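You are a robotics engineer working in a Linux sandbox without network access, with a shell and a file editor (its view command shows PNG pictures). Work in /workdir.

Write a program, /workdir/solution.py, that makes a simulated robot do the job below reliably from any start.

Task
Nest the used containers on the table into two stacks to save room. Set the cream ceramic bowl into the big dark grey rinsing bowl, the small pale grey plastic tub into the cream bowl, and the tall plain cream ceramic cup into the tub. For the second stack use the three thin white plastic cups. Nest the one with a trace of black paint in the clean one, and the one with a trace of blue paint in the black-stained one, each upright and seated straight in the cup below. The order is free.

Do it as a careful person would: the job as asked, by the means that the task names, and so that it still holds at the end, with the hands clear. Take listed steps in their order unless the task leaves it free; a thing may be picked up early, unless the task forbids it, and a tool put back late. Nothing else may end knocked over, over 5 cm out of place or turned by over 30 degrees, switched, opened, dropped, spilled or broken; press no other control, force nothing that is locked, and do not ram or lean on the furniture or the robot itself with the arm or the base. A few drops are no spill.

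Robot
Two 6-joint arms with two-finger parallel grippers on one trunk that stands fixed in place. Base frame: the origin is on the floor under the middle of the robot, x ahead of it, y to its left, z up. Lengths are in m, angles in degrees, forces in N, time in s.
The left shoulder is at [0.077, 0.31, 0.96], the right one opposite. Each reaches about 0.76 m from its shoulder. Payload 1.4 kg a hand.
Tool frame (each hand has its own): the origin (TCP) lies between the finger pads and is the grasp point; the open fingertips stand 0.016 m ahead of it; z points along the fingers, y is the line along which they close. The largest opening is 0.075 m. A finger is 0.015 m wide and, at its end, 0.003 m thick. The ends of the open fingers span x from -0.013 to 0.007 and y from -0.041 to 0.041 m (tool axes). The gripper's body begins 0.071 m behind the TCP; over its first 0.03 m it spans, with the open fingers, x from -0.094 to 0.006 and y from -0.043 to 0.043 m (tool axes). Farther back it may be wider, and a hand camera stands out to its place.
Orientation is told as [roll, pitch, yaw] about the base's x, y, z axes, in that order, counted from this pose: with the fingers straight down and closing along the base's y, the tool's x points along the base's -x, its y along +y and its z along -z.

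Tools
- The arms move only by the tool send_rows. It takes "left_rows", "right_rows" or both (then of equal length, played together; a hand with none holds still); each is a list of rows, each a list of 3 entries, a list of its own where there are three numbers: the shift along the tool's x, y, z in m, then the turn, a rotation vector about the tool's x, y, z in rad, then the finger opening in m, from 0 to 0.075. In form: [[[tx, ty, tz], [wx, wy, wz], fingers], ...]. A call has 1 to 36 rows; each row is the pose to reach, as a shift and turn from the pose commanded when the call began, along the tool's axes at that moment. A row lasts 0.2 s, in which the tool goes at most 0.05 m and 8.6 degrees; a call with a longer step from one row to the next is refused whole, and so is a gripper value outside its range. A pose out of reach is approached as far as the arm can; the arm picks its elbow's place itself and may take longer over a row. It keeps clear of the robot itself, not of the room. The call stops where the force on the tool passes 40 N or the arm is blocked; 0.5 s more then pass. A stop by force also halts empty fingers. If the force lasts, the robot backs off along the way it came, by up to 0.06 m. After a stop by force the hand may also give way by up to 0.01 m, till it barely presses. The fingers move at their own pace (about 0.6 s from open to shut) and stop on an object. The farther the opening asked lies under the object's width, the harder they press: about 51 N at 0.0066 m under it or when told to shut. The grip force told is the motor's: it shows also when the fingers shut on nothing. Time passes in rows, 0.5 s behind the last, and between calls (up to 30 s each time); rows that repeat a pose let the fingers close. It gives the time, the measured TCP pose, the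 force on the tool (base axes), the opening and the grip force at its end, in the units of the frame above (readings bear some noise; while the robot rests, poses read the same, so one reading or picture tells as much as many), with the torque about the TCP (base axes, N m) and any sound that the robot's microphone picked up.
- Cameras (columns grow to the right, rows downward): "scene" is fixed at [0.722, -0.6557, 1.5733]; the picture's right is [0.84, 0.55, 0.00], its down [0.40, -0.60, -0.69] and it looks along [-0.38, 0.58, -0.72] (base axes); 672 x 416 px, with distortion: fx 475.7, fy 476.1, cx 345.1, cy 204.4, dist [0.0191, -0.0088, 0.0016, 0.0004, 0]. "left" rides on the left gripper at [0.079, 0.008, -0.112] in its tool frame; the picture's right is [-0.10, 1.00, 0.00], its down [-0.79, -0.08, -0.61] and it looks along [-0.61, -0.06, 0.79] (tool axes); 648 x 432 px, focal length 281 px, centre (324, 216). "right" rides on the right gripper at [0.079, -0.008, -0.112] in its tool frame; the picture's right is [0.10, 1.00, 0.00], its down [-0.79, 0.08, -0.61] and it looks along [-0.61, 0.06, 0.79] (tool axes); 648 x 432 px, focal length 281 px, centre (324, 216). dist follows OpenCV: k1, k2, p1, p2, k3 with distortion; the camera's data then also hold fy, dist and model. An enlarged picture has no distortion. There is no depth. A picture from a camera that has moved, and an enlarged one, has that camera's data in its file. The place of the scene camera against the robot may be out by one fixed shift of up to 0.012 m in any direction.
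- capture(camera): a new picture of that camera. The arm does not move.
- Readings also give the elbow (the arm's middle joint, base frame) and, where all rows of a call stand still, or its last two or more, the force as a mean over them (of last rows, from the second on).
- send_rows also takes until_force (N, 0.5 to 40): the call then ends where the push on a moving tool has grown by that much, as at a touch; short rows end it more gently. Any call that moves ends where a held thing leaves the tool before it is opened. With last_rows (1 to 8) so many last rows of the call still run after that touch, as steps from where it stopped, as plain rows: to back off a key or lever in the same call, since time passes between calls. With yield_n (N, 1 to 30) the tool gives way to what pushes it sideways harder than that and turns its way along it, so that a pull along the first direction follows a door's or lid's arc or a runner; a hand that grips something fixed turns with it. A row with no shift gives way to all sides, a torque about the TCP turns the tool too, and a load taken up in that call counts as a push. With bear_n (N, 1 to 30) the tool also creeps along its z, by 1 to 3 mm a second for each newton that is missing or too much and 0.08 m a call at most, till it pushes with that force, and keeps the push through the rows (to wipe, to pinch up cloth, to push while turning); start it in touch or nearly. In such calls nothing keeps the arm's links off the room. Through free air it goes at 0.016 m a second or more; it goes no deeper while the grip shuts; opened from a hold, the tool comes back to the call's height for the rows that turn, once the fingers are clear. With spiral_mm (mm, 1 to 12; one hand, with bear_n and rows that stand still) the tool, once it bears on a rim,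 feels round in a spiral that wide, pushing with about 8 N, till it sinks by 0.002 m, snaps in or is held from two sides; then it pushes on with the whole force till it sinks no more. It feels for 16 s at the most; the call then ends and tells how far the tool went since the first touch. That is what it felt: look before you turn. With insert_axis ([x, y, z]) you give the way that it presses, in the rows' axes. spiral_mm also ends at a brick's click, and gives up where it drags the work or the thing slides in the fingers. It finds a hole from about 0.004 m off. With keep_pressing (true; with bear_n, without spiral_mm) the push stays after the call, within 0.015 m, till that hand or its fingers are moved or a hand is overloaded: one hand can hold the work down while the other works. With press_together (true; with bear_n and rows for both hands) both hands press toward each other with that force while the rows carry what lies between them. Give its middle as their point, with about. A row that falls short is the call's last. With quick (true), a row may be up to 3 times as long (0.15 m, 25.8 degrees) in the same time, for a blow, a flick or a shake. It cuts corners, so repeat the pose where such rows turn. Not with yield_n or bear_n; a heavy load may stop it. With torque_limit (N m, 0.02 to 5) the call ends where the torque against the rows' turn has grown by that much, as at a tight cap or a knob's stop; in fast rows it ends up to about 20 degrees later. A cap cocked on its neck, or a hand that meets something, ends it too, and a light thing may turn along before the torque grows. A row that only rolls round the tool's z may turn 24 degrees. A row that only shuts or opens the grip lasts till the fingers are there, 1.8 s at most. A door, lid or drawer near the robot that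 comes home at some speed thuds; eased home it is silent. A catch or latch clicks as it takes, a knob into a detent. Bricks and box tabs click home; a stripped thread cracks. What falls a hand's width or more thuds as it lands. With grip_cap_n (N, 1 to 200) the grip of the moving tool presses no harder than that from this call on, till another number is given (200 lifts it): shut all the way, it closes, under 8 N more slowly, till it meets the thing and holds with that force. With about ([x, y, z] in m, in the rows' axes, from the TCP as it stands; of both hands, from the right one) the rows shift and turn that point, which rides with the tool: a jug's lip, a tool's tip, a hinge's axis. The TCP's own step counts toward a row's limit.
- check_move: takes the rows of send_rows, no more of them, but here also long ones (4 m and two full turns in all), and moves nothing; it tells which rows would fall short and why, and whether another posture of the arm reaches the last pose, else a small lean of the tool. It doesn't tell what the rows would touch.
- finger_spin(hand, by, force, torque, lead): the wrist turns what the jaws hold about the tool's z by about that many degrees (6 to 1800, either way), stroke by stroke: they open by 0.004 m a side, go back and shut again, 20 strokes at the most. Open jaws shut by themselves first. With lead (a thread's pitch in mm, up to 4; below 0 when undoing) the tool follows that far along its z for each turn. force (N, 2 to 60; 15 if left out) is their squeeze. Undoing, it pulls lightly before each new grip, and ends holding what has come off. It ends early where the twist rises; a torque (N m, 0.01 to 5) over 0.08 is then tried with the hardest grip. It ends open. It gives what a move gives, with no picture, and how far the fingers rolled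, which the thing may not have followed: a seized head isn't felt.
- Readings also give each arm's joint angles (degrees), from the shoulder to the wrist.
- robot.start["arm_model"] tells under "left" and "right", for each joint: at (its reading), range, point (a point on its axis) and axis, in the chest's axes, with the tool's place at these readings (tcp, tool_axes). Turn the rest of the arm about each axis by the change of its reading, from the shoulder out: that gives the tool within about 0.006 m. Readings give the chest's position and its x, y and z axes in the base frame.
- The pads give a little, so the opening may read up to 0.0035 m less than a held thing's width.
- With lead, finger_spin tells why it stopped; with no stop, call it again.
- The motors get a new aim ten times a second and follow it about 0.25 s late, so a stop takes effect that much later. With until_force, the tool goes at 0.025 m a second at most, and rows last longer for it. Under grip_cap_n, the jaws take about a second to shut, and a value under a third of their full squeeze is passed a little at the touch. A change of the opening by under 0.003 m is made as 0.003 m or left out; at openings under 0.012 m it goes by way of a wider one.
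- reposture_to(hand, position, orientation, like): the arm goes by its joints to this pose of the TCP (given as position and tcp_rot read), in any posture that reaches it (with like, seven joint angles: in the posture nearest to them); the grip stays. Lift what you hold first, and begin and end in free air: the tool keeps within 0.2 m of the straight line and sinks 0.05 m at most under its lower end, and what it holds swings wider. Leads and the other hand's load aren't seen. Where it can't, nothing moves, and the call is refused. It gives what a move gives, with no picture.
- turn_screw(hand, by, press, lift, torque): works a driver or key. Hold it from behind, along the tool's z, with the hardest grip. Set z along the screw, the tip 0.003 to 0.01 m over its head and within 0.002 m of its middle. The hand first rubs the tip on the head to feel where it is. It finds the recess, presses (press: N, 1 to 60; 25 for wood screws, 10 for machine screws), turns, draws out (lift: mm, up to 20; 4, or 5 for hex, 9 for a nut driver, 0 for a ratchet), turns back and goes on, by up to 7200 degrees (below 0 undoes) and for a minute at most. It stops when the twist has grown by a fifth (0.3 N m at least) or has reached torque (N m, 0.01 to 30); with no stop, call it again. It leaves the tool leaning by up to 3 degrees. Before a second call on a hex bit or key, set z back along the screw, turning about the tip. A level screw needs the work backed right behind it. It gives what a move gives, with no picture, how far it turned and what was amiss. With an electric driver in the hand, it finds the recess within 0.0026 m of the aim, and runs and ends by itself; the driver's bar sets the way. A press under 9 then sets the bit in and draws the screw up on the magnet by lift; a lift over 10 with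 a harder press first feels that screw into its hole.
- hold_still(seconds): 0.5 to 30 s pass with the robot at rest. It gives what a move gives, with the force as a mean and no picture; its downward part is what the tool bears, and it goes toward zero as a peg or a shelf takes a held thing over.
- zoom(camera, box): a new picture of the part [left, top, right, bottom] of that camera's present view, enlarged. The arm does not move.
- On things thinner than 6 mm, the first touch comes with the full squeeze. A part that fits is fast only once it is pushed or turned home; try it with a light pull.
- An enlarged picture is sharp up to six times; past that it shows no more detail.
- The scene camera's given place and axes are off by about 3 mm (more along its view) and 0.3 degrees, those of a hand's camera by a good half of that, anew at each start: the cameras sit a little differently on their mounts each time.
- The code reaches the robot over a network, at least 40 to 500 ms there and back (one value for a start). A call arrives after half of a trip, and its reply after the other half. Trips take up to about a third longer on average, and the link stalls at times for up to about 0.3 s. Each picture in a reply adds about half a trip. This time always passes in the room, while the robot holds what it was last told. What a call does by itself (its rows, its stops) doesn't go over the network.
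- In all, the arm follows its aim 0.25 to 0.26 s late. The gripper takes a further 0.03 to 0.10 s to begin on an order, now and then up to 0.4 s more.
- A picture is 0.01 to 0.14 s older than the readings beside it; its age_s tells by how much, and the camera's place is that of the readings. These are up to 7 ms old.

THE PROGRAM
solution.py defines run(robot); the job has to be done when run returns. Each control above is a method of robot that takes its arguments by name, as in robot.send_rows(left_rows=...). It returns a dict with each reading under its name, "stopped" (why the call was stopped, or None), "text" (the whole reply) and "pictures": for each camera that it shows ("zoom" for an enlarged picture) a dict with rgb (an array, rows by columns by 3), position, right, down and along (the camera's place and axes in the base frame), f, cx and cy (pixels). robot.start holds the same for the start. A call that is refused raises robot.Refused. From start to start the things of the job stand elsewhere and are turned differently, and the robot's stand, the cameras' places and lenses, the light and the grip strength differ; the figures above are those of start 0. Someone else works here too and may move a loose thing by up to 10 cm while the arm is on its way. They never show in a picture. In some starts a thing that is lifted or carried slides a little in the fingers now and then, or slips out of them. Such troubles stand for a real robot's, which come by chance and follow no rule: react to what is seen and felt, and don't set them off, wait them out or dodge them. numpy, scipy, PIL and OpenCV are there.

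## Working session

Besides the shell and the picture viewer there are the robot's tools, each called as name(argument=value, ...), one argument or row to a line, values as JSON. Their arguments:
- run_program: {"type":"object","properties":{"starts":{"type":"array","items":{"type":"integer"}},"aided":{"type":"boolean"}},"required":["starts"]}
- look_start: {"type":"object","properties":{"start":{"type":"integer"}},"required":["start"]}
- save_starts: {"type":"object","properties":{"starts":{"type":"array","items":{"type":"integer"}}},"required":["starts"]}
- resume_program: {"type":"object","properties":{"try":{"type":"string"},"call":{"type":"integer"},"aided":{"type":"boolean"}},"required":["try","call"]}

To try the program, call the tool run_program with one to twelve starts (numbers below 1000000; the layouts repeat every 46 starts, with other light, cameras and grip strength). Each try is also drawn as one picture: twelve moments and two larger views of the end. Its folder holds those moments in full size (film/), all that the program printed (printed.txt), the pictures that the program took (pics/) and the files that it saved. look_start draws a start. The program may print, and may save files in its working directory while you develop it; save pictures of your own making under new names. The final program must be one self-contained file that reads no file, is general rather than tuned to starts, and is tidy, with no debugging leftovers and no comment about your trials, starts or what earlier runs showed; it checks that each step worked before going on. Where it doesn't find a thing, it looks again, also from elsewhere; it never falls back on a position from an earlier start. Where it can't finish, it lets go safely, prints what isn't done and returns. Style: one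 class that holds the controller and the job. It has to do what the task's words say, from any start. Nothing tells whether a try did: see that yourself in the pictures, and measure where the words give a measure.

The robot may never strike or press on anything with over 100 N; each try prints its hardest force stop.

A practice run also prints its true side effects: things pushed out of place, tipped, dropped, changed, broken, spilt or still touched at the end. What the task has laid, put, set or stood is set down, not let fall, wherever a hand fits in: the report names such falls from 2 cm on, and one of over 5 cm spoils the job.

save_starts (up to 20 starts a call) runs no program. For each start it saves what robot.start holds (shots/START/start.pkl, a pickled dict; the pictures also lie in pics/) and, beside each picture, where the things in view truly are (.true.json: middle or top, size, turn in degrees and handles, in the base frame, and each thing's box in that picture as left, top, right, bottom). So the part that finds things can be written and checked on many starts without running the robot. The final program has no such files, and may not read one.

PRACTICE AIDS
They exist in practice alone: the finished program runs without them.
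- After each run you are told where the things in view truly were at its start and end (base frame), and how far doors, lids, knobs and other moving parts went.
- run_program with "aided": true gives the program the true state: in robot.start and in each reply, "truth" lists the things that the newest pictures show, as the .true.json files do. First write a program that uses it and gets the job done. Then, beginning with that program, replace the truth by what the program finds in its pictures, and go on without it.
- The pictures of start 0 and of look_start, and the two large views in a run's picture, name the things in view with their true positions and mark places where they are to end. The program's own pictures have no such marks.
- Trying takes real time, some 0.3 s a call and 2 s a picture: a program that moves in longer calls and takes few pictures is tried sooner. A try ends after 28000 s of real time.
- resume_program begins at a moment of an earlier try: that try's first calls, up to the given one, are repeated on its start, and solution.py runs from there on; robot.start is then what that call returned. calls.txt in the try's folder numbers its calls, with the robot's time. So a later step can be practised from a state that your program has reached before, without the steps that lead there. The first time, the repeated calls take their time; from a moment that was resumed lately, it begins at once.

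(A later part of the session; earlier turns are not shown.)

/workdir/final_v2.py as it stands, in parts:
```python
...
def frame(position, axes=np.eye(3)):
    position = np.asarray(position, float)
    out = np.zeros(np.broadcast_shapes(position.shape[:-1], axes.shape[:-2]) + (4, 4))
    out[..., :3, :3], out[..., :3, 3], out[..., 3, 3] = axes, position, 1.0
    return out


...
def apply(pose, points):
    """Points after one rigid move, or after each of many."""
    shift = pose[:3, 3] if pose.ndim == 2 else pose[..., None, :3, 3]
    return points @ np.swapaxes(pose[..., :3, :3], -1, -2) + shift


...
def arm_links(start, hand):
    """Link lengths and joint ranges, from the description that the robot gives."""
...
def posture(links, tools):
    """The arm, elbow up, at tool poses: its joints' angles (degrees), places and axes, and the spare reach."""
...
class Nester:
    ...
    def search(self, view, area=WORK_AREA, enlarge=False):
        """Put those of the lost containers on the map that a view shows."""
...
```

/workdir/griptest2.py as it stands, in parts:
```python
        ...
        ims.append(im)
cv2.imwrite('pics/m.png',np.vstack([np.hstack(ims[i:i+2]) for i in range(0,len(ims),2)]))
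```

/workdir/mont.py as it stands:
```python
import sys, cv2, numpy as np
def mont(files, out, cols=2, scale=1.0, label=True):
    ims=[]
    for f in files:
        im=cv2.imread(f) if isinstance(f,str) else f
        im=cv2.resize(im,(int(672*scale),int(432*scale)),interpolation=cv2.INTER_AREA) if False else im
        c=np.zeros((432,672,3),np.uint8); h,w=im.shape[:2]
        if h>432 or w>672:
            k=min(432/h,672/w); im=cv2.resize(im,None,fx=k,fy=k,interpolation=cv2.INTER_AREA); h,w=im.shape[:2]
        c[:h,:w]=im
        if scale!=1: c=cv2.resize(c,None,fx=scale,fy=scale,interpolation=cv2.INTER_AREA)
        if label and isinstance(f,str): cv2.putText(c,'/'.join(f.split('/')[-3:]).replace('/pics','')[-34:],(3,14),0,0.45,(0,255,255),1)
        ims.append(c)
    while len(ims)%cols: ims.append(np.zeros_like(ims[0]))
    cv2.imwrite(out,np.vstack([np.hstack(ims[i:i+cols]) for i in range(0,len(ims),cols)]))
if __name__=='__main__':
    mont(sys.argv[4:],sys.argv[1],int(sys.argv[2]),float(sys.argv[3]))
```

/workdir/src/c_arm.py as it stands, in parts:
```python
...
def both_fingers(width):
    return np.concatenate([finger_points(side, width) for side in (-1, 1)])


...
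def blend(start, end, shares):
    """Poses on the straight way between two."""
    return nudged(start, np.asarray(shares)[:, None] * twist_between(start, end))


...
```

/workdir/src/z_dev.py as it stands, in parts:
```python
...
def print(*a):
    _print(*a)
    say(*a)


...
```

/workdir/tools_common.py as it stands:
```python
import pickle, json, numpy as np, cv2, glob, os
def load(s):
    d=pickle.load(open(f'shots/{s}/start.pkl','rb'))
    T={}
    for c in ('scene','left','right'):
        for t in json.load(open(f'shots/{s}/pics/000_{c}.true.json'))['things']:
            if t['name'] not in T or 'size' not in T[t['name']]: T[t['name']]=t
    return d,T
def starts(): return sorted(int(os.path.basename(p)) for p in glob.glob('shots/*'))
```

```bash
cd /workdir && cp final_v2.py solution.py && cat > body_fit.py <<'EOF'
import json,re,pickle,collections,numpy as np
import importlib.util
spec=importlib.util.spec_from_file_location('s','solution.py'); S=importlib.util.module_from_spec(spec); spec.loader.exec_module(S)
start=pickle.load(open('shots/0/start.pkl','rb'))
links={h:S.arm_links(start,h) for h in ('left','right')}
D=json.load(open('runs/031_start0/probe.json'))
why=collections.Counter(); B=[]; FREE=[]
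for d in D:
    m=re.search(r'\(row (\d+): ([^;]*);',d['text'])
    tools=S.frame(np.array(d['places']),np.array(d['axes']))
    if not m: why['free']+=1; FREE+= [(d['hand'],t) for t in tools]; continue
    k=int(m.group(1)); why[(m.group(2),k==1)]+=1
    FREE+=[(d['hand'],t) for t in tools[:k-1]]
    if k>1 and 'meet' in m.group(2): B.append((d['hand'],tools[k-2],tools[k-1],m.group(2)))
if __name__=='__main__':
    for k,v in why.most_common(): print(k,v)
    rows=[]
    for h,a,b,w in B:
        L=links[h]; P=S.posture(L,b); H=S.apply(b,S.HOUSING); sg=1 if h=='left' else -1
        r=np.linalg.norm((H-L.foot)[:,:2],axis=1); i=r.argmin()
        d3=np.linalg.norm(H-L.foot,axis=1); 
        rows.append((round(np.degrees(P.swing)*-sg),round(np.linalg.norm((b[:3,3]-L.foot)[:2]),3),round(b[2,3],2),round(r.min(),3),round(H[i,2],2),round(d3.min(),3),round(H[:,0].min(),3),round(np.linalg.norm(H[:,:2],axis=1).min(),3),P.angles.round().astype(int).tolist()))
    rows.sort()
    for r in rows[::8]: print(r)
EOF
python3 body_fit.py
```

```text
("the arm would meet the robot's body", False) 566
('joint 4 at its end (1 is at the shoulder)', True) 73
("the arm would meet the robot's body", True) 71
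('joint 4 at its end (1 is at the shoulder)', False) 59
('the arm would meet the other arm', True) 59
free 56
('joint 6 at its end (1 is at the shoulder)', False) 10
("the arm can't take that pose from this posture", False) 4
('joint 6 at its end (1 is at the shoulder)', True) 1
('joint 4, 6 at its end (1 is at the shoulder)', False) 1
(-80, np.float64(0.119), np.float64(0.88), np.float64(0.051), np.float64(0.96), np.float64(0.051), np.float64(0.003), np.float64(0.354), [-80, -35, 157, 67, 46, -102])
(-60, np.float64(0.199), np.float64(0.91), np.float64(0.053), np.float64(0.97), np.float64(0.055), np.float64(0.066), np.float64(0.356), [-60, -30, 145, 41, 69, -12])
(-53, np.float64(0.13), np.float64(0.86), np.float64(0.053), np.float64(0.92), np.float64(0.058), np.float64(0.023), np.float64(0.351), [-53, -38, 158, 47, 64, -43])
(-49, np.float64(0.209), np.float64(0.89), np.float64(0.054), np.float64(0.92), np.float64(0.061), np.float64(0.077), np.float64(0.348), [-49, -42, 159, 24, 86, -4])
(-46, np.float64(0.115), np.float64(0.9), np.float64(0.031), np.float64(0.96), np.float64(0.031), np.float64(0.038), np.float64(0.311), [-46, -42, 155, 70, 44, -77])
(-45, np.float64(0.18), np.float64(0.82), np.float64(0.129), np.float64(0.88), np.float64(0.139), np.float64(0.078), np.float64(0.419), [-45, -5, 149, 36, 67, -73])
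(-43, np.float64(0.118), np.float64(0.91), np.float64(0.046), np.float64(0.99), np.float64(0.055), np.float64(0.04), np.float64(0.331), [-43, -40, 147, 70, 54, -69])
(-41, np.float64(0.18), np.float64(0.8), np.float64(0.149), np.float64(0.86), np.float64(0.171), np.float64(0.127), np.float64(0.414), [-41, 14, 139, 45, 62, -93])
(-37, np.float64(0.15), np.float64(0.91), np.float64(0.039), np.float64(1.02), np.float64(0.07), np.float64(0.074), np.float64(0.339), [-37, -20, 137, 59, 80, -12])
(-35, np.float64(0.13), np.float64(0.89), np.float64(0.04), np.float64(0.96), np.float64(0.04), np.float64(0.039), np.float64(0.343), [-35, -39, 150, 54, 77, -30])
(-33, np.float64(0.169), np.float64(0.86), np.float64(0.043), np.float64(0.96), np.float64(0.043), np.float64(0.071), np.float64(0.346), [-33, -23, 150, 39, 94, -13])
(-30, np.float64(0.169), np.float64(0.87), np.float64(0.057), np.float64(1.04), np.float64(0.079), np.float64(0.112), np.float64(0.295), [-30, -42, 158, 38, 105, 42])
(-28, np.float64(0.1), np.float64(0.98), np.float64(0.007), np.float64(1.08), np.float64(0.086), np.float64(0.019), np.float64(0.262), [-28, -51, 134, 75, 94, 5])
(-27, np.float64(0.159), np.float64(0.8), np.float64(0.042), np.float64(0.91), np.float64(0.066), np.float64(0.094), np.float64(0.314), [-27, -8, 155, 24, 86, 4])
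(-25, np.float64(0.088), np.float64(0.91), np.float64(0.041), np.float64(1.01), np.float64(0.049), np.float64(0.03), np.float64(0.317), [-25, -38, 145, 71, 73, -45])
(-24, np.float64(0.109), np.float64(0.95), np.float64(0.052), np.float64(1.17), np.float64(0.082), np.float64(0.068), np.float64(0.311), [-24, -40, 136, 85, 113, 103])
(-23, np.float64(0.17), np.float64(0.79), np.float64(0.077), np.float64(0.9), np.float64(0.096), np.float64(0.137), np.float64(0.325), [-23, 8, 147, 28, 109, 25])
(-21, np.float64(0.188), np.float64(0.89), np.float64(0.057), np.float64(0.98), np.float64(0.06), np.float64(0.111), np.float64(0.333), [-21, -20, 143, 43, 74, -9])
(-18, np.float64(0.12), np.float64(0.93), np.float64(0.041), np.float64(0.99), np.float64(0.051), np.float64(0.092), np.float64(0.26), [-18, -41, 147, 77, 46, -84])
(-17, np.float64(0.21), np.float64(0.91), np.float64(0.06), np.float64(0.96), np.float64(0.06), np.float64(0.105), np.float64(0.334), [-17, -33, 148, 35, 111, 3])
(-15, np.float64(0.158), np.float64(0.82), np.float64(0.048), np.float64(0.92), np.float64(0.062), np.float64(0.092), np.float64(0.26), [-15, -28, 164, 24, 87, 25])
(-14, np.float64(0.148), np.float64(0.85), np.float64(0.094), np.float64(1.06), np.float64(0.095), np.float64(0.146), np.float64(0.3), [-14, -26, 154, 51, 72, -97])
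(-12, np.float64(0.168), np.float64(0.82), np.float64(0.061), np.float64(0.94), np.float64(0.064), np.float64(0.117), np.float64(0.33), [-12, -4, 147, 34, 86, -6])
(-11, np.float64(0.157), np.float64(0.97), np.float64(0.015), np.float64(1.01), np.float64(0.05), np.float64(0.063), np.float64(0.304), [-11, -52, 140, 58, 76, -18])
(-10, np.float64(0.237), np.float64(0.82), np.float64(0.083), np.float64(0.86), np.float64(0.117), np.float64(0.143), np.float64(0.302), [-10, -16, 163, -3, 79, 12])
(-7, np.float64(0.153), np.float64(0.85), np.float64(0.096), np.float64(1.03), np.float64(0.096), np.float64(0.145), np.float64(0.271), [-7, -18, 153, 52, 55, -111])
(-5, np.float64(0.145), np.float64(0.84), np.float64(0.107), np.float64(0.91), np.float64(0.114), np.float64(0.165), np.float64(0.289), [-5, -11, 147, 53, 66, -89])
(-3, np.float64(0.089), np.float64(0.96), np.float64(0.018), np.float64(1.07), np.float64(0.063), np.float64(0.012), np.float64(0.289), [-3, -54, 139, 76, 90, -24])
(-2, np.float64(0.163), np.float64(0.88), np.float64(0.043), np.float64(0.97), np.float64(0.045), np.float64(0.1), np.float64(0.302), [-2, -22, 145, 48, 68, -21])
(-1, np.float64(0.149), np.float64(0.81), np.float64(0.118), np.float64(0.88), np.float64(0.133), np.float64(0.172), np.float64(0.303), [-1, 5, 146, 49, 120, 104])
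(0, np.float64(0.186), np.float64(0.84), np.float64(0.032), np.float64(0.88), np.float64(0.07), np.float64(0.092), np.float64(0.277), [0, -41, 168, 17, 91, 9])
(2, np.float64(0.112), np.float64(0.88), np.float64(0.045), np.float64(0.95), np.float64(0.045), np.float64(0.099), np.float64(0.226), [2, -29, 154, 67, 47, -86])
(2, np.float64(0.169), np.float64(0.94), np.float64(0.051), np.float64(0.99), np.float64(0.057), np.float64(0.095), np.float64(0.262), [2, -43, 143, 54, 118, 34])
(4, np.float64(0.137), np.float64(0.84), np.float64(0.056), np.float64(0.95), np.float64(0.056), np.float64(0.082), np.float64(0.31), [4, -28, 158, 38, 89, -31])
(5, np.float64(0.158), np.float64(0.83), np.float64(0.058), np.float64(1.01), np.float64(0.072), np.float64(0.089), np.float64(0.288), [5, -36, 165, 29, 93, -38])
(6, np.float64(0.166), np.float64(0.91), np.float64(0.043), np.float64(1.01), np.float64(0.066), np.float64(0.102), np.float64(0.308), [6, -24, 139, 54, 93, -7])
(7, np.float64(0.238), np.float64(0.82), np.float64(0.087), np.float64(0.87), np.float64(0.118), np.float64(0.147), np.float64(0.305), [7, -10, 159, 1, 112, 9])
(9, np.float64(0.165), np.float64(0.83), np.float64(0.052), np.float64(1.0), np.float64(0.066), np.float64(0.106), np.float64(0.279), [9, -39, 167, 25, 82, -41])
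(10, np.float64(0.245), np.float64(0.79), np.float64(0.09), np.float64(0.81), np.float64(0.111), np.float64(0.15), np.float64(0.299), [10, -3, 172, -32, 92, -15])
(12, np.float64(0.139), np.float64(0.91), np.float64(0.069), np.float64(1.09), np.float64(0.081), np.float64(0.121), np.float64(0.262), [12, -30, 146, 75, 132, 119])
(14, np.float64(0.184), np.float64(0.81), np.float64(0.079), np.float64(0.98), np.float64(0.081), np.float64(0.134), np.float64(0.253), [14, -27, 169, 16, 76, -73])
(16, np.float64(0.203), np.float64(0.87), np.float64(0.049), np.float64(0.91), np.float64(0.062), np.float64(0.101), np.float64(0.261), [16, -39, 160, 22, 91, 12])
(17, np.float64(0.159), np.float64(0.82), np.float64(0.039), np.float64(0.91), np.float64(0.057), np.float64(0.098), np.float64(0.265), [17, -18, 157, 29, 73, -21])
(19, np.float64(0.093), np.float64(0.9), np.float64(0.056), np.float64(0.97), np.float64(0.057), np.float64(0.053), np.float64(0.2), [19, -28, 144, 68, 104, 47])
(20, np.float64(0.195), np.float64(0.97), np.float64(0.037), np.float64(0.99), np.float64(0.048), np.float64(0.097), np.float64(0.261), [20, -51, 144, 44, 103, -6])
(22, np.float64(0.194), np.float64(0.85), np.float64(0.136), np.float64(0.97), np.float64(0.136), np.float64(0.136), np.float64(0.225), [22, -7, 144, 52, 51, -113])
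(26, np.float64(0.144), np.float64(0.81), np.float64(0.049), np.float64(0.93), np.float64(0.058), np.float64(0.093), np.float64(0.252), [26, 2, 149, 34, 107, 17])
(27, np.float64(0.159), np.float64(0.81), np.float64(0.114), np.float64(0.88), np.float64(0.126), np.float64(0.102), np.float64(0.177), [27, -5, 150, 37, 102, 65])
(28, np.float64(0.208), np.float64(0.78), np.float64(0.095), np.float64(0.84), np.float64(0.107), np.float64(0.154), np.float64(0.239), [28, -2, 164, -5, 73, -35])
(29, np.float64(0.175), np.float64(0.88), np.float64(0.039), np.float64(0.93), np.float64(0.044), np.float64(0.099), np.float64(0.224), [29, -39, 155, 37, 70, -22])
(31, np.float64(0.163), np.float64(0.87), np.float64(0.035), np.float64(0.96), np.float64(0.035), np.float64(0.095), np.float64(0.249), [31, -25, 151, 40, 104, -11])
(32, np.float64(0.205), np.float64(0.87), np.float64(0.059), np.float64(0.93), np.float64(0.064), np.float64(0.087), np.float64(0.219), [32, -27, 152, 29, 77, 5])
(34, np.float64(0.18), np.float64(0.82), np.float64(0.041), np.float64(0.9), np.float64(0.066), np.float64(0.085), np.float64(0.234), [34, -22, 161, 19, 101, 4])
(35, np.float64(0.203), np.float64(0.8), np.float64(0.075), np.float64(0.89), np.float64(0.1), np.float64(0.079), np.float64(0.205), [35, -4, 157, 9, 78, 20])
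(37, np.float64(0.261), np.float64(0.84), np.float64(0.11), np.float64(0.86), np.float64(0.131), np.float64(0.146), np.float64(0.204), [37, -11, 159, -5, 58, -17])
(39, np.float64(0.161), np.float64(0.86), np.float64(0.058), np.float64(0.98), np.float64(0.061), np.float64(0.097), np.float64(0.223), [39, -8, 142, 47, 105, 3])
(41, np.float64(0.11), np.float64(0.91), np.float64(0.057), np.float64(1.01), np.float64(0.06), np.float64(0.035), np.float64(0.17), [41, -35, 143, 71, 114, 67])
(42, np.float64(0.182), np.float64(0.81), np.float64(0.145), np.float64(0.87), np.float64(0.153), np.float64(0.159), np.float64(0.19), [42, 13, 140, 52, 129, 116])
(44, np.float64(0.211), np.float64(0.85), np.float64(0.075), np.float64(0.87), np.float64(0.099), np.float64(0.099), np.float64(0.196), [44, -26, 162, 13, 125, 29])
(47, np.float64(0.215), np.float64(0.82), np.float64(0.15), np.float64(1.04), np.float64(0.156), np.float64(0.094), np.float64(0.131), [47, -9, 150, 30, 111, 87])
(50, np.float64(0.27), np.float64(0.82), np.float64(0.138), np.float64(0.91), np.float64(0.148), np.float64(0.142), np.float64(0.183), [50, 7, 137, 20, 76, -8])
(53, np.float64(0.272), np.float64(0.79), np.float64(0.141), np.float64(0.88), np.float64(0.165), np.float64(0.14), np.float64(0.188), [53, 13, 139, 12, 89, -6])
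(57, np.float64(0.358), np.float64(0.83), np.float64(0.262), np.float64(0.99), np.float64(0.264), np.float64(0.141), np.float64(0.142), [57, 15, 127, 19, 62, -71])
(60, np.float64(0.085), np.float64(0.92), np.float64(0.053), np.float64(1.0), np.float64(0.067), np.float64(0.041), np.float64(0.154), [60, -26, 138, 78, 74, -52])
(61, np.float64(0.349), np.float64(0.8), np.float64(0.212), np.float64(0.88), np.float64(0.227), np.float64(0.161), np.float64(0.171), [61, 22, 123, 15, 87, -7])
(64, np.float64(0.387), np.float64(0.86), np.float64(0.23), np.float64(0.88), np.float64(0.239), np.float64(0.125), np.float64(0.137), [64, 7, 136, -8, 81, 5])
(68, np.float64(0.145), np.float64(0.97), np.float64(0.033), np.float64(1.0), np.float64(0.054), np.float64(0.018), np.float64(0.18), [68, -47, 139, 65, 121, 35])
(76, np.float64(0.169), np.float64(0.98), np.float64(0.017), np.float64(1.02), np.float64(0.062), np.float64(0.032), np.float64(0.128), [76, -47, 137, 57, 105, -2])
(83, np.float64(0.099), np.float64(0.97), np.float64(0.002), np.float64(1.02), np.float64(0.048), np.float64(-0.008), np.float64(0.211), [83, -62, 140, 93, 134, 97])
(90, np.float64(0.219), np.float64(0.91), np.float64(0.069), np.float64(0.96), np.float64(0.069), np.float64(0.016), np.float64(0.042), [90, -33, 148, 32, 91, 0])
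(97, np.float64(0.191), np.float64(0.94), np.float64(0.046), np.float64(1.0), np.float64(0.061), np.float64(-0.008), np.float64(0.058), [97, -34, 140, 48, 104, 0])
```

```bash
cd /workdir && cat > body_plot.py <<'EOF'
from body_fit import *
import cv2
pts=[]
for h,t in FREE:
    H=S.apply(t,np.concatenate([S.HOUSING,S.both_fingers(0.035)[::3]])); H[:,1]*= (1 if h=='left' else -1); pts.append(H)
pts=np.concatenate(pts)
tiles=[]
for z0 in np.arange(0.78,1.10,0.04):
    im=np.full((600,400,3),255,np.uint8)
    q=pts[(pts[:,2]>z0)&(pts[:,2]<z0+0.04)]
    u=((q[:,0]+0.05)*1000).astype(int); v=((q[:,1]+0.1)*1000).astype(int); ok=(u>=0)&(u<400)&(v>=0)&(v<600)
    im[v[ok],u[ok]]=0
    for x in (0,0.1,0.2,0.3): cv2.line(im,(int((x+.05)*1000),0),(int((x+.05)*1000),600),(255,150,0),1)
    for y in (0,0.1,0.2,0.3,0.4): cv2.line(im,(0,int((y+.1)*1000)),(400,int((y+.1)*1000)),(255,150,0),1)
    cv2.circle(im,(127,410),4,(0,0,255),-1)
    cv2.putText(im,f'z {z0:.2f}',(5,20),0,0.7,(0,0,255),2); tiles.append(im)
cv2.imwrite('pics/m.png',np.vstack([np.hstack(tiles[:4]),np.hstack(tiles[4:8])]))
print(links['right'].__dict__)
EOF
python3 body_plot.py
```

```text
{'foot': array([ 0.0601, -0.3002,  0.96  ]), 'shoulder': np.float64(0.019990497742677645), 'upper': np.float64(0.2640425912613342), 'fore': np.float64(0.2522380819781184), 'wrist': np.float64(0.07401874256297232), 'crook': np.float64(0.24007675658860417), 'tool_length': np.float64(0.1662609771136579), 'tool_offset': np.float64(0.04396902107080749), 'range': array([[-148.,  173.],
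       [ -88.,  118.],
       [   2.,  175.],
       [ -88.,   88.],
       [   2.,  178.],
       [-118.,  118.]]), 'sense': 1}
```

View /workdir/pics/m.png

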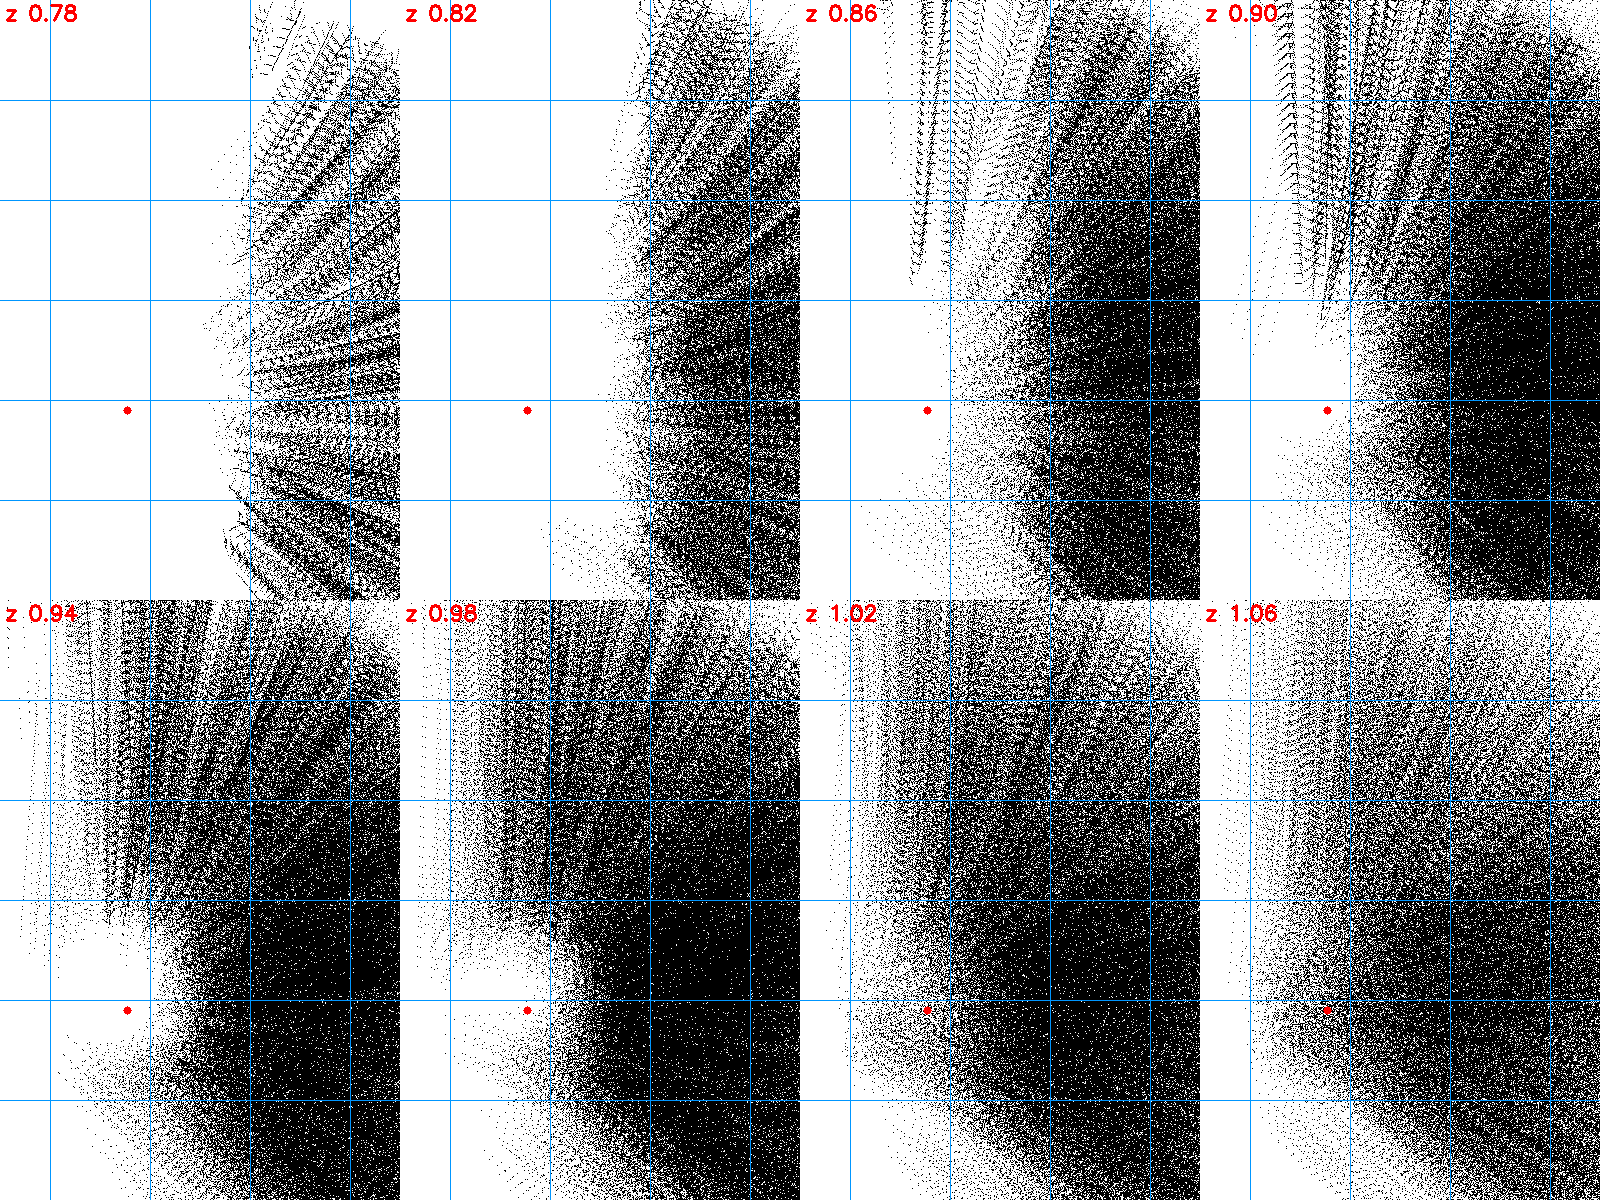

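```bash
cd /workdir && cat > body_fit2.py <<'EOF'
from body_fit import *
from scipy.optimize import minimize
PTS=np.concatenate([S.HOUSING[::1],S.both_fingers(0.035)[::12]])
def pts(L):
    out=[]
    for h,t in L:
        H=S.apply(t,PTS)-links[h].foot; H[:,1]*= (1 if h=='left' else -1); out.append(H)
    return np.array(out)
Bp=pts([(h,S.blend(a,b,[0.5])[0]) for h,a,b,w in B if 'body' in w])
Fp=pts(FREE[::5])
def gap(H,p):
    r,top,x,z=p
    col=np.linalg.norm(np.concatenate([H[...,:2],np.maximum(H[...,2:]-top,0)],-1),axis=-1)-r
    d=np.stack([H[...,0]-x,H[...,2]-z],-1)
    box=np.linalg.norm(np.maximum(d,0),axis=-1)+np.minimum(d.max(-1),0)
    return col.min(-1),box.min(-1)
f=lambda p: np.abs(np.minimum(*gap(Bp,p))).mean()
r=minimize(f,[0.055,0.01,0.10,-0.08],method='Nelder-Mead'); print(r.x,r.fun)
c,b=gap(Bp,r.x); g=np.minimum(c,b)
print(np.percentile(g,[0,1,5,25,50,75,90,95,99,100]).round(3))
print('free',np.percentile(np.minimum(*gap(Fp,r.x)),[0,0.1,1,5]).round(3))
BB=[x for x in B if 'body' in x[3]]
for i in np.argsort(-g)[:20]:
    h,a,bb,w=BB[i]; P=S.posture(links[h],bb)
    print(g[i].round(3),c[i].round(3),b[i].round(3),bb[:3,3].round(3),P.angles.round())
EOF
python3 body_fit2.py
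```

```text
[ 0.05286537  0.02393902  0.10837423 -0.08485074] 0.010174155855007758
[-0.046 -0.024 -0.017 -0.008 -0.     0.009  0.018  0.021  0.029  0.073]
free [-0.046 -0.018 -0.01   0.003]
0.073 0.23 0.073 [0.049 0.059 0.966] [ 96.  12.  95.  59.  88. -48.]
0.036 0.248 0.036 [0.09  0.07  0.927] [84. 18. 94. 57. 99. 53.]
0.036 0.036 0.1 [0.155 0.326 0.991] [-30. -40. 127.  88.  96.  68.]
0.031 0.031 0.045 [ 0.095 -0.191  0.935] [  61.  -29.  136.   83.   68. -105.]
0.031 0.032 0.031 [0.184 0.365 0.919] [-33. -42. 145.  66.  71. -86.]
0.029 0.029 0.054 [ 0.205 -0.286  0.936] [ 14. -49. 145.  66. 112.  84.]
0.029 0.137 0.029 [ 0.212 -0.02   0.85 ] [ 65.  11. 124.  27.  94. -13.]
0.028 0.028 0.096 [ 0.134 -0.269  0.989] [ 49. -40. 128.  86.  99. -13.]
0.028 0.034 0.028 [0.187 0.311 0.906] [ -42.  -17.  142.   79.   50. -115.]
0.027 0.029 0.027 [ 0.188 -0.356  0.912] [ 12. -30. 146.  75. 132. 119.]
0.027 0.03 0.027 [ 0.193 -0.368  0.86 ] [-23. -38. 157.  45.  80. -63.]
0.026 0.047 0.026 [ 0.206 -0.326  0.851] [-14. -26. 154.  51.  72. -97.]
0.026 0.026 0.04 [0.152 0.204 0.925] [  12.  -29.  142.   77.   49. -100.]
0.025 0.061 0.025 [ 0.212 -0.413  0.834] [-40.  -6. 144.  36.  96.  37.]
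0.025 0.069 0.025 [ 0.202 -0.094  0.86 ] [ 58.  -5. 137.  30.  92. -10.]
0.025 0.025 0.103 [ 0.148 -0.272  0.992] [ 12. -44. 128.  87.  74. -61.]
0.025 0.025 0.108 [ 0.147 -0.308  1.003] [ 29. -51. 128.  88.  96. -49.]
0.024 0.024 0.09 [0.134 0.27  0.98 ] [ 17. -49. 132.  81.  87.  -4.]
0.023 0.023 0.025 [ 0.197 -0.305  0.908] [ 22. -43. 149.  61.  95. -66.]
0.023 0.059 0.023 [0.205 0.285 0.843] [ -5. -11. 147.  53.  66. -89.]
```

```bash
cd /workdir && cat src/z_dev.py; grep -l "out of reach" runs/*/log.txt | wc -l; ls runs/*/log.txt | wc -l; grep -h "out of reach" runs/02*/log.txt | cut -c1-220 | head -40
```

```text
# ============================================================================================ DEV HARNESS
import pickle, traceback, time, inspect
np.set_printoptions(suppress=True, linewidth=200, precision=1)
ROLE = {'blank bowl': 'bowl', 'grey rinsing bowl': 'basin', 'shard tub': 'tub', 'blank cup': 'mug',
        'black paint cup': 'black cup', 'mixing cup': 'clean cup', 'blue paint cup': 'blue cup'}


MOVES = []
LOG = open('log.txt', 'w')
_print = print


def say(*a):
    _print(*a, file=LOG)
    LOG.flush()


def print(*a):
    _print(*a)
    say(*a)


class Tap:
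    def __init__(self, robot):
        self.robot, self.start, self.Refused, self.calls = robot, robot.start, robot.Refused, 0
        self.truth, self.picture = {}, None

    def __getattr__(self, name):
        def call(**kw):
            self.calls += 1
            reply = getattr(self.robot, name)(**kw)
            for t in reply.get('truth') or []:
                if t['name'] in ROLE and 'size' in t:
                    self.truth[ROLE[t['name']]] = (self.calls, t)
            if reply.get('pictures'):
                self.picture = list(reply['pictures'].values())[0]
            if name == 'send_rows':
                MOVES.append((self.calls, kw, {k: v for k, v in reply.items() if k not in ('pictures', 'truth')}))
                extra = [l for l in reply['text'].split('\n') if any(w in l.lower() for w in ('reach', 'sound', 'heard', 'thud', 'slid', 'left the', 'blocked'))]
                if reply['stopped'] or extra:
                    say('   !! call', self.calls, reply['stopped'], [e for e in extra if e != reply['stopped']])
            return reply
        return call


class Dev(Nester):
    shots = 0
    log = []
    told = {}

    def note(self, what, arm, values):
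        say('       ', 'c%d' % self.robot.calls, what, np.array(values) * 1000, 'F', np.round(self.last[arm.hand + '_force']))

    def regain(self, stack):
        if self.arms[0].tied + self.arms[1].tied:
            x = self.robot.truth.get(stack[0].name, (0, dict(centre=[0, 0, 0], tilt=0)))[1]
            print('  regain c%d' % self.robot.calls, [t.name for t in stack], np.round(apply(stack[0].pose, -UP * stack[0].shape.height / 2) * 1000), 'lean %.0f' % lean_of(stack[0].pose), 'truth', x['centre'], x['tilt'])
        Nester.regain(self, stack)

    def attempt(self, action, *a):
        ok = Nester.attempt(self, action, *a)
        if not ok:
            print('  at c%d t%.0f' % (self.robot.calls, self.last['clock']))
        return ok

    def touch_down(self, arm, height):
        thing = arm.load
        host = min(self.standing_things(), key=lambda t: apart(t, thing) - 0.01 * t.pose[2, 3])
        T = self.robot.truth
        if thing.name in T and host.name in T:
            say('   REL', thing.name, 'truth', np.array(T[thing.name][1]['centre'][:2]) * 1000 - np.array(T[host.name][1]['centre'][:2]) * 1000)
        Nester.touch_down(self, arm, height)

    def where(self):
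        return next((f.function + ':' + str(f.lineno) for f in inspect.stack()[2:] if f.function not in ('look', 'where', 'confirm', 'look_from')), '')

    def truth_line(self):
        out = []
        for t in self.things:
            if t.name in self.robot.truth and self.robot.truth[t.name][0] == self.robot.calls:
                x = self.robot.truth[t.name][1]
                now = (x['centre'], x['tilt'])
                if self.told.setdefault(t.name, now) != now:
                    self.told[t.name] = now
                    out.append('%s@%s z%.3f t%d y%d' % (t.name.split()[0], np.array(x['centre'][:2]) * 1000, x['centre'][2] - x['size'][2] / 2, x['tilt'], x['yaw']))
        return ' '.join(out)

    def draw(self, view, label):
        im = np.ascontiguousarray(view.rgb[:, :, ::-1].astype(np.uint8))
        im[view.clear == 0] = (im[view.clear == 0] * 0.8 + np.array([40, 0, 0])).astype(np.uint8)
        for t in self.things:
            p, _ = outline(t, view.pose[:3, 3], self.things)
            px = project(view, p)
            for x, y in px[in_sight(view, px)]:
                cv2.circle(im, (int(round(x)), int(round(y))), 1, (0, 0, 255) if t not in [a.load for a in self.arms] else (0, 200, 0), -1)
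        cv2.putText(im, label, (4, 425), 0, 0.5, (0, 255, 255), 1)
        cv2.imwrite('v%03d.jpg' % self.robot.calls, im)

    def look(self, arm):
        before = self.tool(arm)
        grip = arm.grip
        state = dict(things=[(t.kind, t.name, t.pose.copy(), t.host and t.host.name) for t in self.things], load=arm.load and arm.load.name, grip=arm.grip, error=arm.error.copy(), doubt=arm.doubt.copy(), seen_at=arm.seen_at, mount=arm.mount, tied=arm.tied)
        view = Nester.look(self, arm)
        change = twist_between(before, self.tool(arm))
        line = 'c%d t%.0f %s %s sup%.2f/%d d%s %s' % (self.robot.calls, self.last['clock'], arm.hand[0], self.where(), view.result.support, view.result.count, change[:3] * 1000, np.degrees(change[3:]))
        line += ' w%.1f g%.0f F%s' % (self.width(arm) * 1000, self.last[arm.hand + '_grip_force'], np.round(self.last[arm.hand + '_force']))
        if arm.load:
            g = twist_between(grip, arm.grip)
            line += ' | grip%.2f/%d %s %s lean%.1f z%.4f' % (view.grip_result.support, view.grip_result.count, g[:3] * 1000, np.degrees(g[3:]), lean_of(arm.load.pose), arm.load.pose[2, 3] - arm.load.shape.height)
        say(line, self.truth_line())
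        self.draw(view, line[:40])
        self.log.append(dict(call=self.robot.calls, hand=arm.hand, picture=self.robot.picture, last={k: v for k, v in self.last.items() if k != 'pictures'}, state=state, truth=dict(self.robot.truth)))
        return view

    def check_place(self, view, thing):
        before = thing.pose
        ok = Nester.check_place(self, view, thing)
        r = view.place_result
        say('     place', thing.name, ok, '%.2f/%d' % (r.support, r.count), twist_between(before, thing.pose)[:3] * 1000)
        return ok

    def plan(self, thing, host, *a, **k):
        p = Nester.plan(self, thing, host, *a, **k)
        say('PLAN', thing.name, host is not None, np.isfinite(p.cost) and (p.arm.hand, *p.choice[2:], round(float(p.cost), 2)))
        return p

    def survey(self):
        Nester.survey(self)
        say('SURVEY dz%.1f' % (self.scene_shift[2] * 1000), [(t.kind, np.round(t.marks, 2).tolist() if t.kind == 'cup' else '', np.round(t.pose[:2, 3] * 1000).tolist()) for t in self.things])
        self.draw(self.whole_scene, 'survey')


def run(robot):
    dev = Dev(Tap(robot))
    try:
        dev.run()
    except Exception:
        say(traceback.format_exc())
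        print('CRASH', traceback.format_exc().split('\n')[-2])
    print('END', [(t.name.split()[0], round(float(lean_of(t.pose)), 1)) for t in dev.things if t.host], 'truth', [(k.split()[0], v[1]['tilt']) for k, v in dev.robot.truth.items() if v[1]['tilt']])
    print('END t%.0f calls %d cpu %.0f' % (dev.last['clock'], dev.robot.calls, time.process_time()))
    pickle.dump(({k: v for k, v in robot.start.items() if k not in ('pictures', 'truth')}, MOVES), open('moves.pkl', 'wb'))
    pickle.dump(dev.log, open('log.pkl', 'wb'))
3
71
   !! call 39 None ["right hand out of reach, approached as far as the arm can: row 3 (row 3: the arm would meet the robot's body; short by 0.013 m and 0.0 degrees)"]
   !! call 40 None ["right hand out of reach, approached as far as the arm can: row 1 (row 1: the arm would meet the robot's body; short by 0.017 m and 1.0 degrees)"]
   !! call 133 None ["right hand out of reach, approached as far as the arm can: row 3 (row 3: the arm would meet the robot's body; short by 0.035 m and 0.0 degrees)"]
   !! call 134 None ["right hand out of reach, approached as far as the arm can: row 1 (row 1: the arm would meet the robot's body; short by 0.014 m and 0.0 degrees)"]
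Setback: the black cup is out of reach.
Setback: the black cup is out of reach.
Setback: the black cup is out of reach.
Setback: the black cup is out of reach.
```

```bash
cd /workdir && cat offline_plan.py; cat dev.py | head -60; python3 - <<'EOF'
import json,glob,numpy as np
P=[]
for f in glob.glob('shots/*/**/*scene*.true.json',recursive=True):
    d=json.load(open(f))
    d=d if isinstance(d,list) else d.get('things',d)
    for t in d:
        if any(k in t['name'] for k in ('bowl','tub','cup')) and 'centre' in t:
            P.append((f.split('/')[1],t['name'],*t['centre']))
P.sort(key=lambda p:min(np.hypot(p[2]-0.077,p[3]-s) for s in (0.31,-0.31)))
for p in P[:14]: print(p, round(min(np.hypot(p[2]-0.077,p[3]-s) for s in (0.31,-0.31)),3))
print(sorted(p[2] for p in P)[:10])
EOF
```

```text
exec(open('/workdir/dev.py').read())
class Fake:
    def __init__(s,d): s.start=d
ROLE={'blank bowl':'bowl','grey rinsing bowl':'basin','shard tub':'tub','blank cup':'mug','black paint cup':'black cup','mixing cup':'clean cup','blue paint cup':'blue cup'}
f=lambda p:'NONE' if np.isinf(p.cost) else '%s%d %.1f'%(p.arm.hand[0],p.choice[2],p.cost)
j4=float(sys.argv[1]); off=float(sys.argv[2])/1000; order=JOB if sys.argv[3]=='a' else JOB[2:]+JOB[:2]
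for s in (list(map(int,sys.argv[4:])) or starts()):
    d,T=load(s); n=Nester(Fake(d)); B={ROLE[k]:v for k,v in true_bodies(T).items()}; n.things=list(B.values()); n.lost=[]
    for a in n.arms: a.error[3]=np.radians(j4); a.error[6]=0.00367*j4+off
    for b in B.values(): b.pose=shifted(b.pose,np.array([off,0,0]))
    out=[]; t0=time.time()
    for g,h in order:
        p=n.plan(B[g],n.seat(B[g],B[h]))
        out.append('%s:%s'%(g[:4],f(p)))
        if p.cost>5: out[-1]+=' @%s FETCH '%np.round(B[g].pose[:2,3],2)+f(n.plan(B[g],None,list(product((1.0, 0.7, 0.5), (0, 15, 30, 45)))))
        B[g].pose=n.seat(B[g],B[h]); B[g].host=B[h]
    print(s,' | '.join(out),round(time.time()-t0,1),flush=True)
import sys,glob,json,os,pickle,time
sys.path.insert(0,'/workdir')
exec(''.join(open(f).read() for f in sorted(glob.glob('/workdir/src/[a-y]_*.py'))),globals())
from tools_common import load, starts
from mont import mont
np.set_printoptions(suppress=True,linewidth=200,precision=4)
KIND={'blank bowl':'bowl','grey rinsing bowl':'basin','shard tub':'tub','blank cup':'mug','black paint cup':'cup','mixing cup':'cup','blue paint cup':'cup'}
def true_bodies(T):
    out={}
    for n,k in KIND.items():
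        if n in T:
            t=T[n]; out[n]=body(k,frame([*t['centre'][:2],t['foot_top_z'][0]+SHAPES[k].height],turn(UP*np.radians(t['yaw']))))
    return out
def pic(f):
    f=f[:-4] if f.endswith('.png') else f
    c=json.load(open(f+'.json')); c={k:(np.array(v) if isinstance(v,list) else v) for k,v in c.items()}
    c['rgb']=cv2.imread(f+'.png')[:,:,::-1].copy(); return c
def draw(view,things,col=(0,0,255),im=None,others=()):
    im=np.ascontiguousarray(view.rgb[:,:,::-1].astype(np.uint8)) if im is None else im
    for t in things:
        p,_,_=outline(t,view.pose[:3,3],list(things)+list(others)); px=project(view,p); px=px[in_sight(view,px)]
        for x,y in px: cv2.circle(im,(int(round(x)),int(round(y))),1 if view.focal[0]>700 else 0,col,-1)
    return im
def rd(last,h): return frame(last[h+'_position'],Rotation.from_euler('xyz',last[h+'_tcp_rot'],degrees=True).as_matrix()@TOOL_DOWN)
def jac(start,h,q):
    m=start['arm_model'][h]; T=np.eye(4); cols=[]; Ts=[]
    for k in (0,1,3,4,5,6):
        ax=T[:3,:3]@np.array(m['axis'][k]); pt=apply(T,np.array(m['point'][k])); cols.append((ax,pt))
        T=motion(np.r_[0,0,0,ax*np.radians(q[k]-m['at'][k])],pt)@T
    p=apply(T,np.array(m['tcp']))
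    return np.array([np.r_[np.cross(a,p-c),a] for a,c in cols]).T
def true_cam(v,bs,tool,rng=6):
    best=None
    for yaw in (-4,-2,0,2,4):
        m=motion(np.r_[0,0,0,0,0,np.radians(yaw)],tool[:3,3])
        parts=[outline(body(b.kind,m@b.pose),v.pose[:3,3],count=32) for b in bs]; p=np.concatenate([x[0] for x in parts]); tg=np.concatenate([x[1] for x in parts])
        ok=in_sight(v,project(v,p)); p,tg=p[ok],tg[ok]
        if len(p)<10: continue
        for a in np.arange(-rng,rng+.1,1.5):
          for b in np.arange(-rng,rng+.1,1.5):
            m2=motion(np.r_[0,0,0,np.radians([a,b,0])],tool[:3,3])
            sh=box_points([-.012,-.006,0,.006,.012],[-.012,-.006,0,.006,.012],[-.008,0,.008])
            sc=sweep(v,apply(m2,p),tg,sh,4)
            if best is None or sc.max()>best[0]: best=(sc.max(),np.r_[sh[sc.argmax()],np.radians([a,b,yaw])])
    return fit(v,bs,np.array([.01,.01,.01,4,4,4]),twist=best[1],pivot=tool[:3,3],widths=(8,6,5,4,3,2,1.5,1,1))
('8', 'blue paint cup', 0.269, -0.163, 0.778) 0.242
('11', 'black paint cup', 0.247, -0.485, 0.778) 0.244
('4', 'blank bowl', 0.329, 0.244, 0.778) 0.26
('6', 'blue paint cup', 0.31, -0.193, 0.778) 0.261
('10', 'black paint cup', 0.358, -0.287, 0.778) 0.282
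('11', 'grey rinsing bowl', 0.343, -0.203, 0.782) 0.287
('13', 'blank bowl', 0.358, 0.383, 0.778) 0.29
('13', 'black paint cup', 0.329, -0.157, 0.778) 0.295
('0', 'black paint cup', 0.366, -0.374, 0.778) 0.296
('7', 'black paint cup', 0.362, -0.402, 0.778) 0.299
('12', 'black paint cup', 0.385, -0.353, 0.778) 0.311
('1', 'blank bowl', 0.388, 0.277, 0.778) 0.313
('4', 'black paint cup', 0.368, -0.18, 0.778) 0.319
('18', 'black paint cup', 0.396, -0.286, 0.778) 0.32
[0.247, 0.269, 0.31, 0.315, 0.329, 0.329, 0.331, 0.343, 0.358, 0.358]
```

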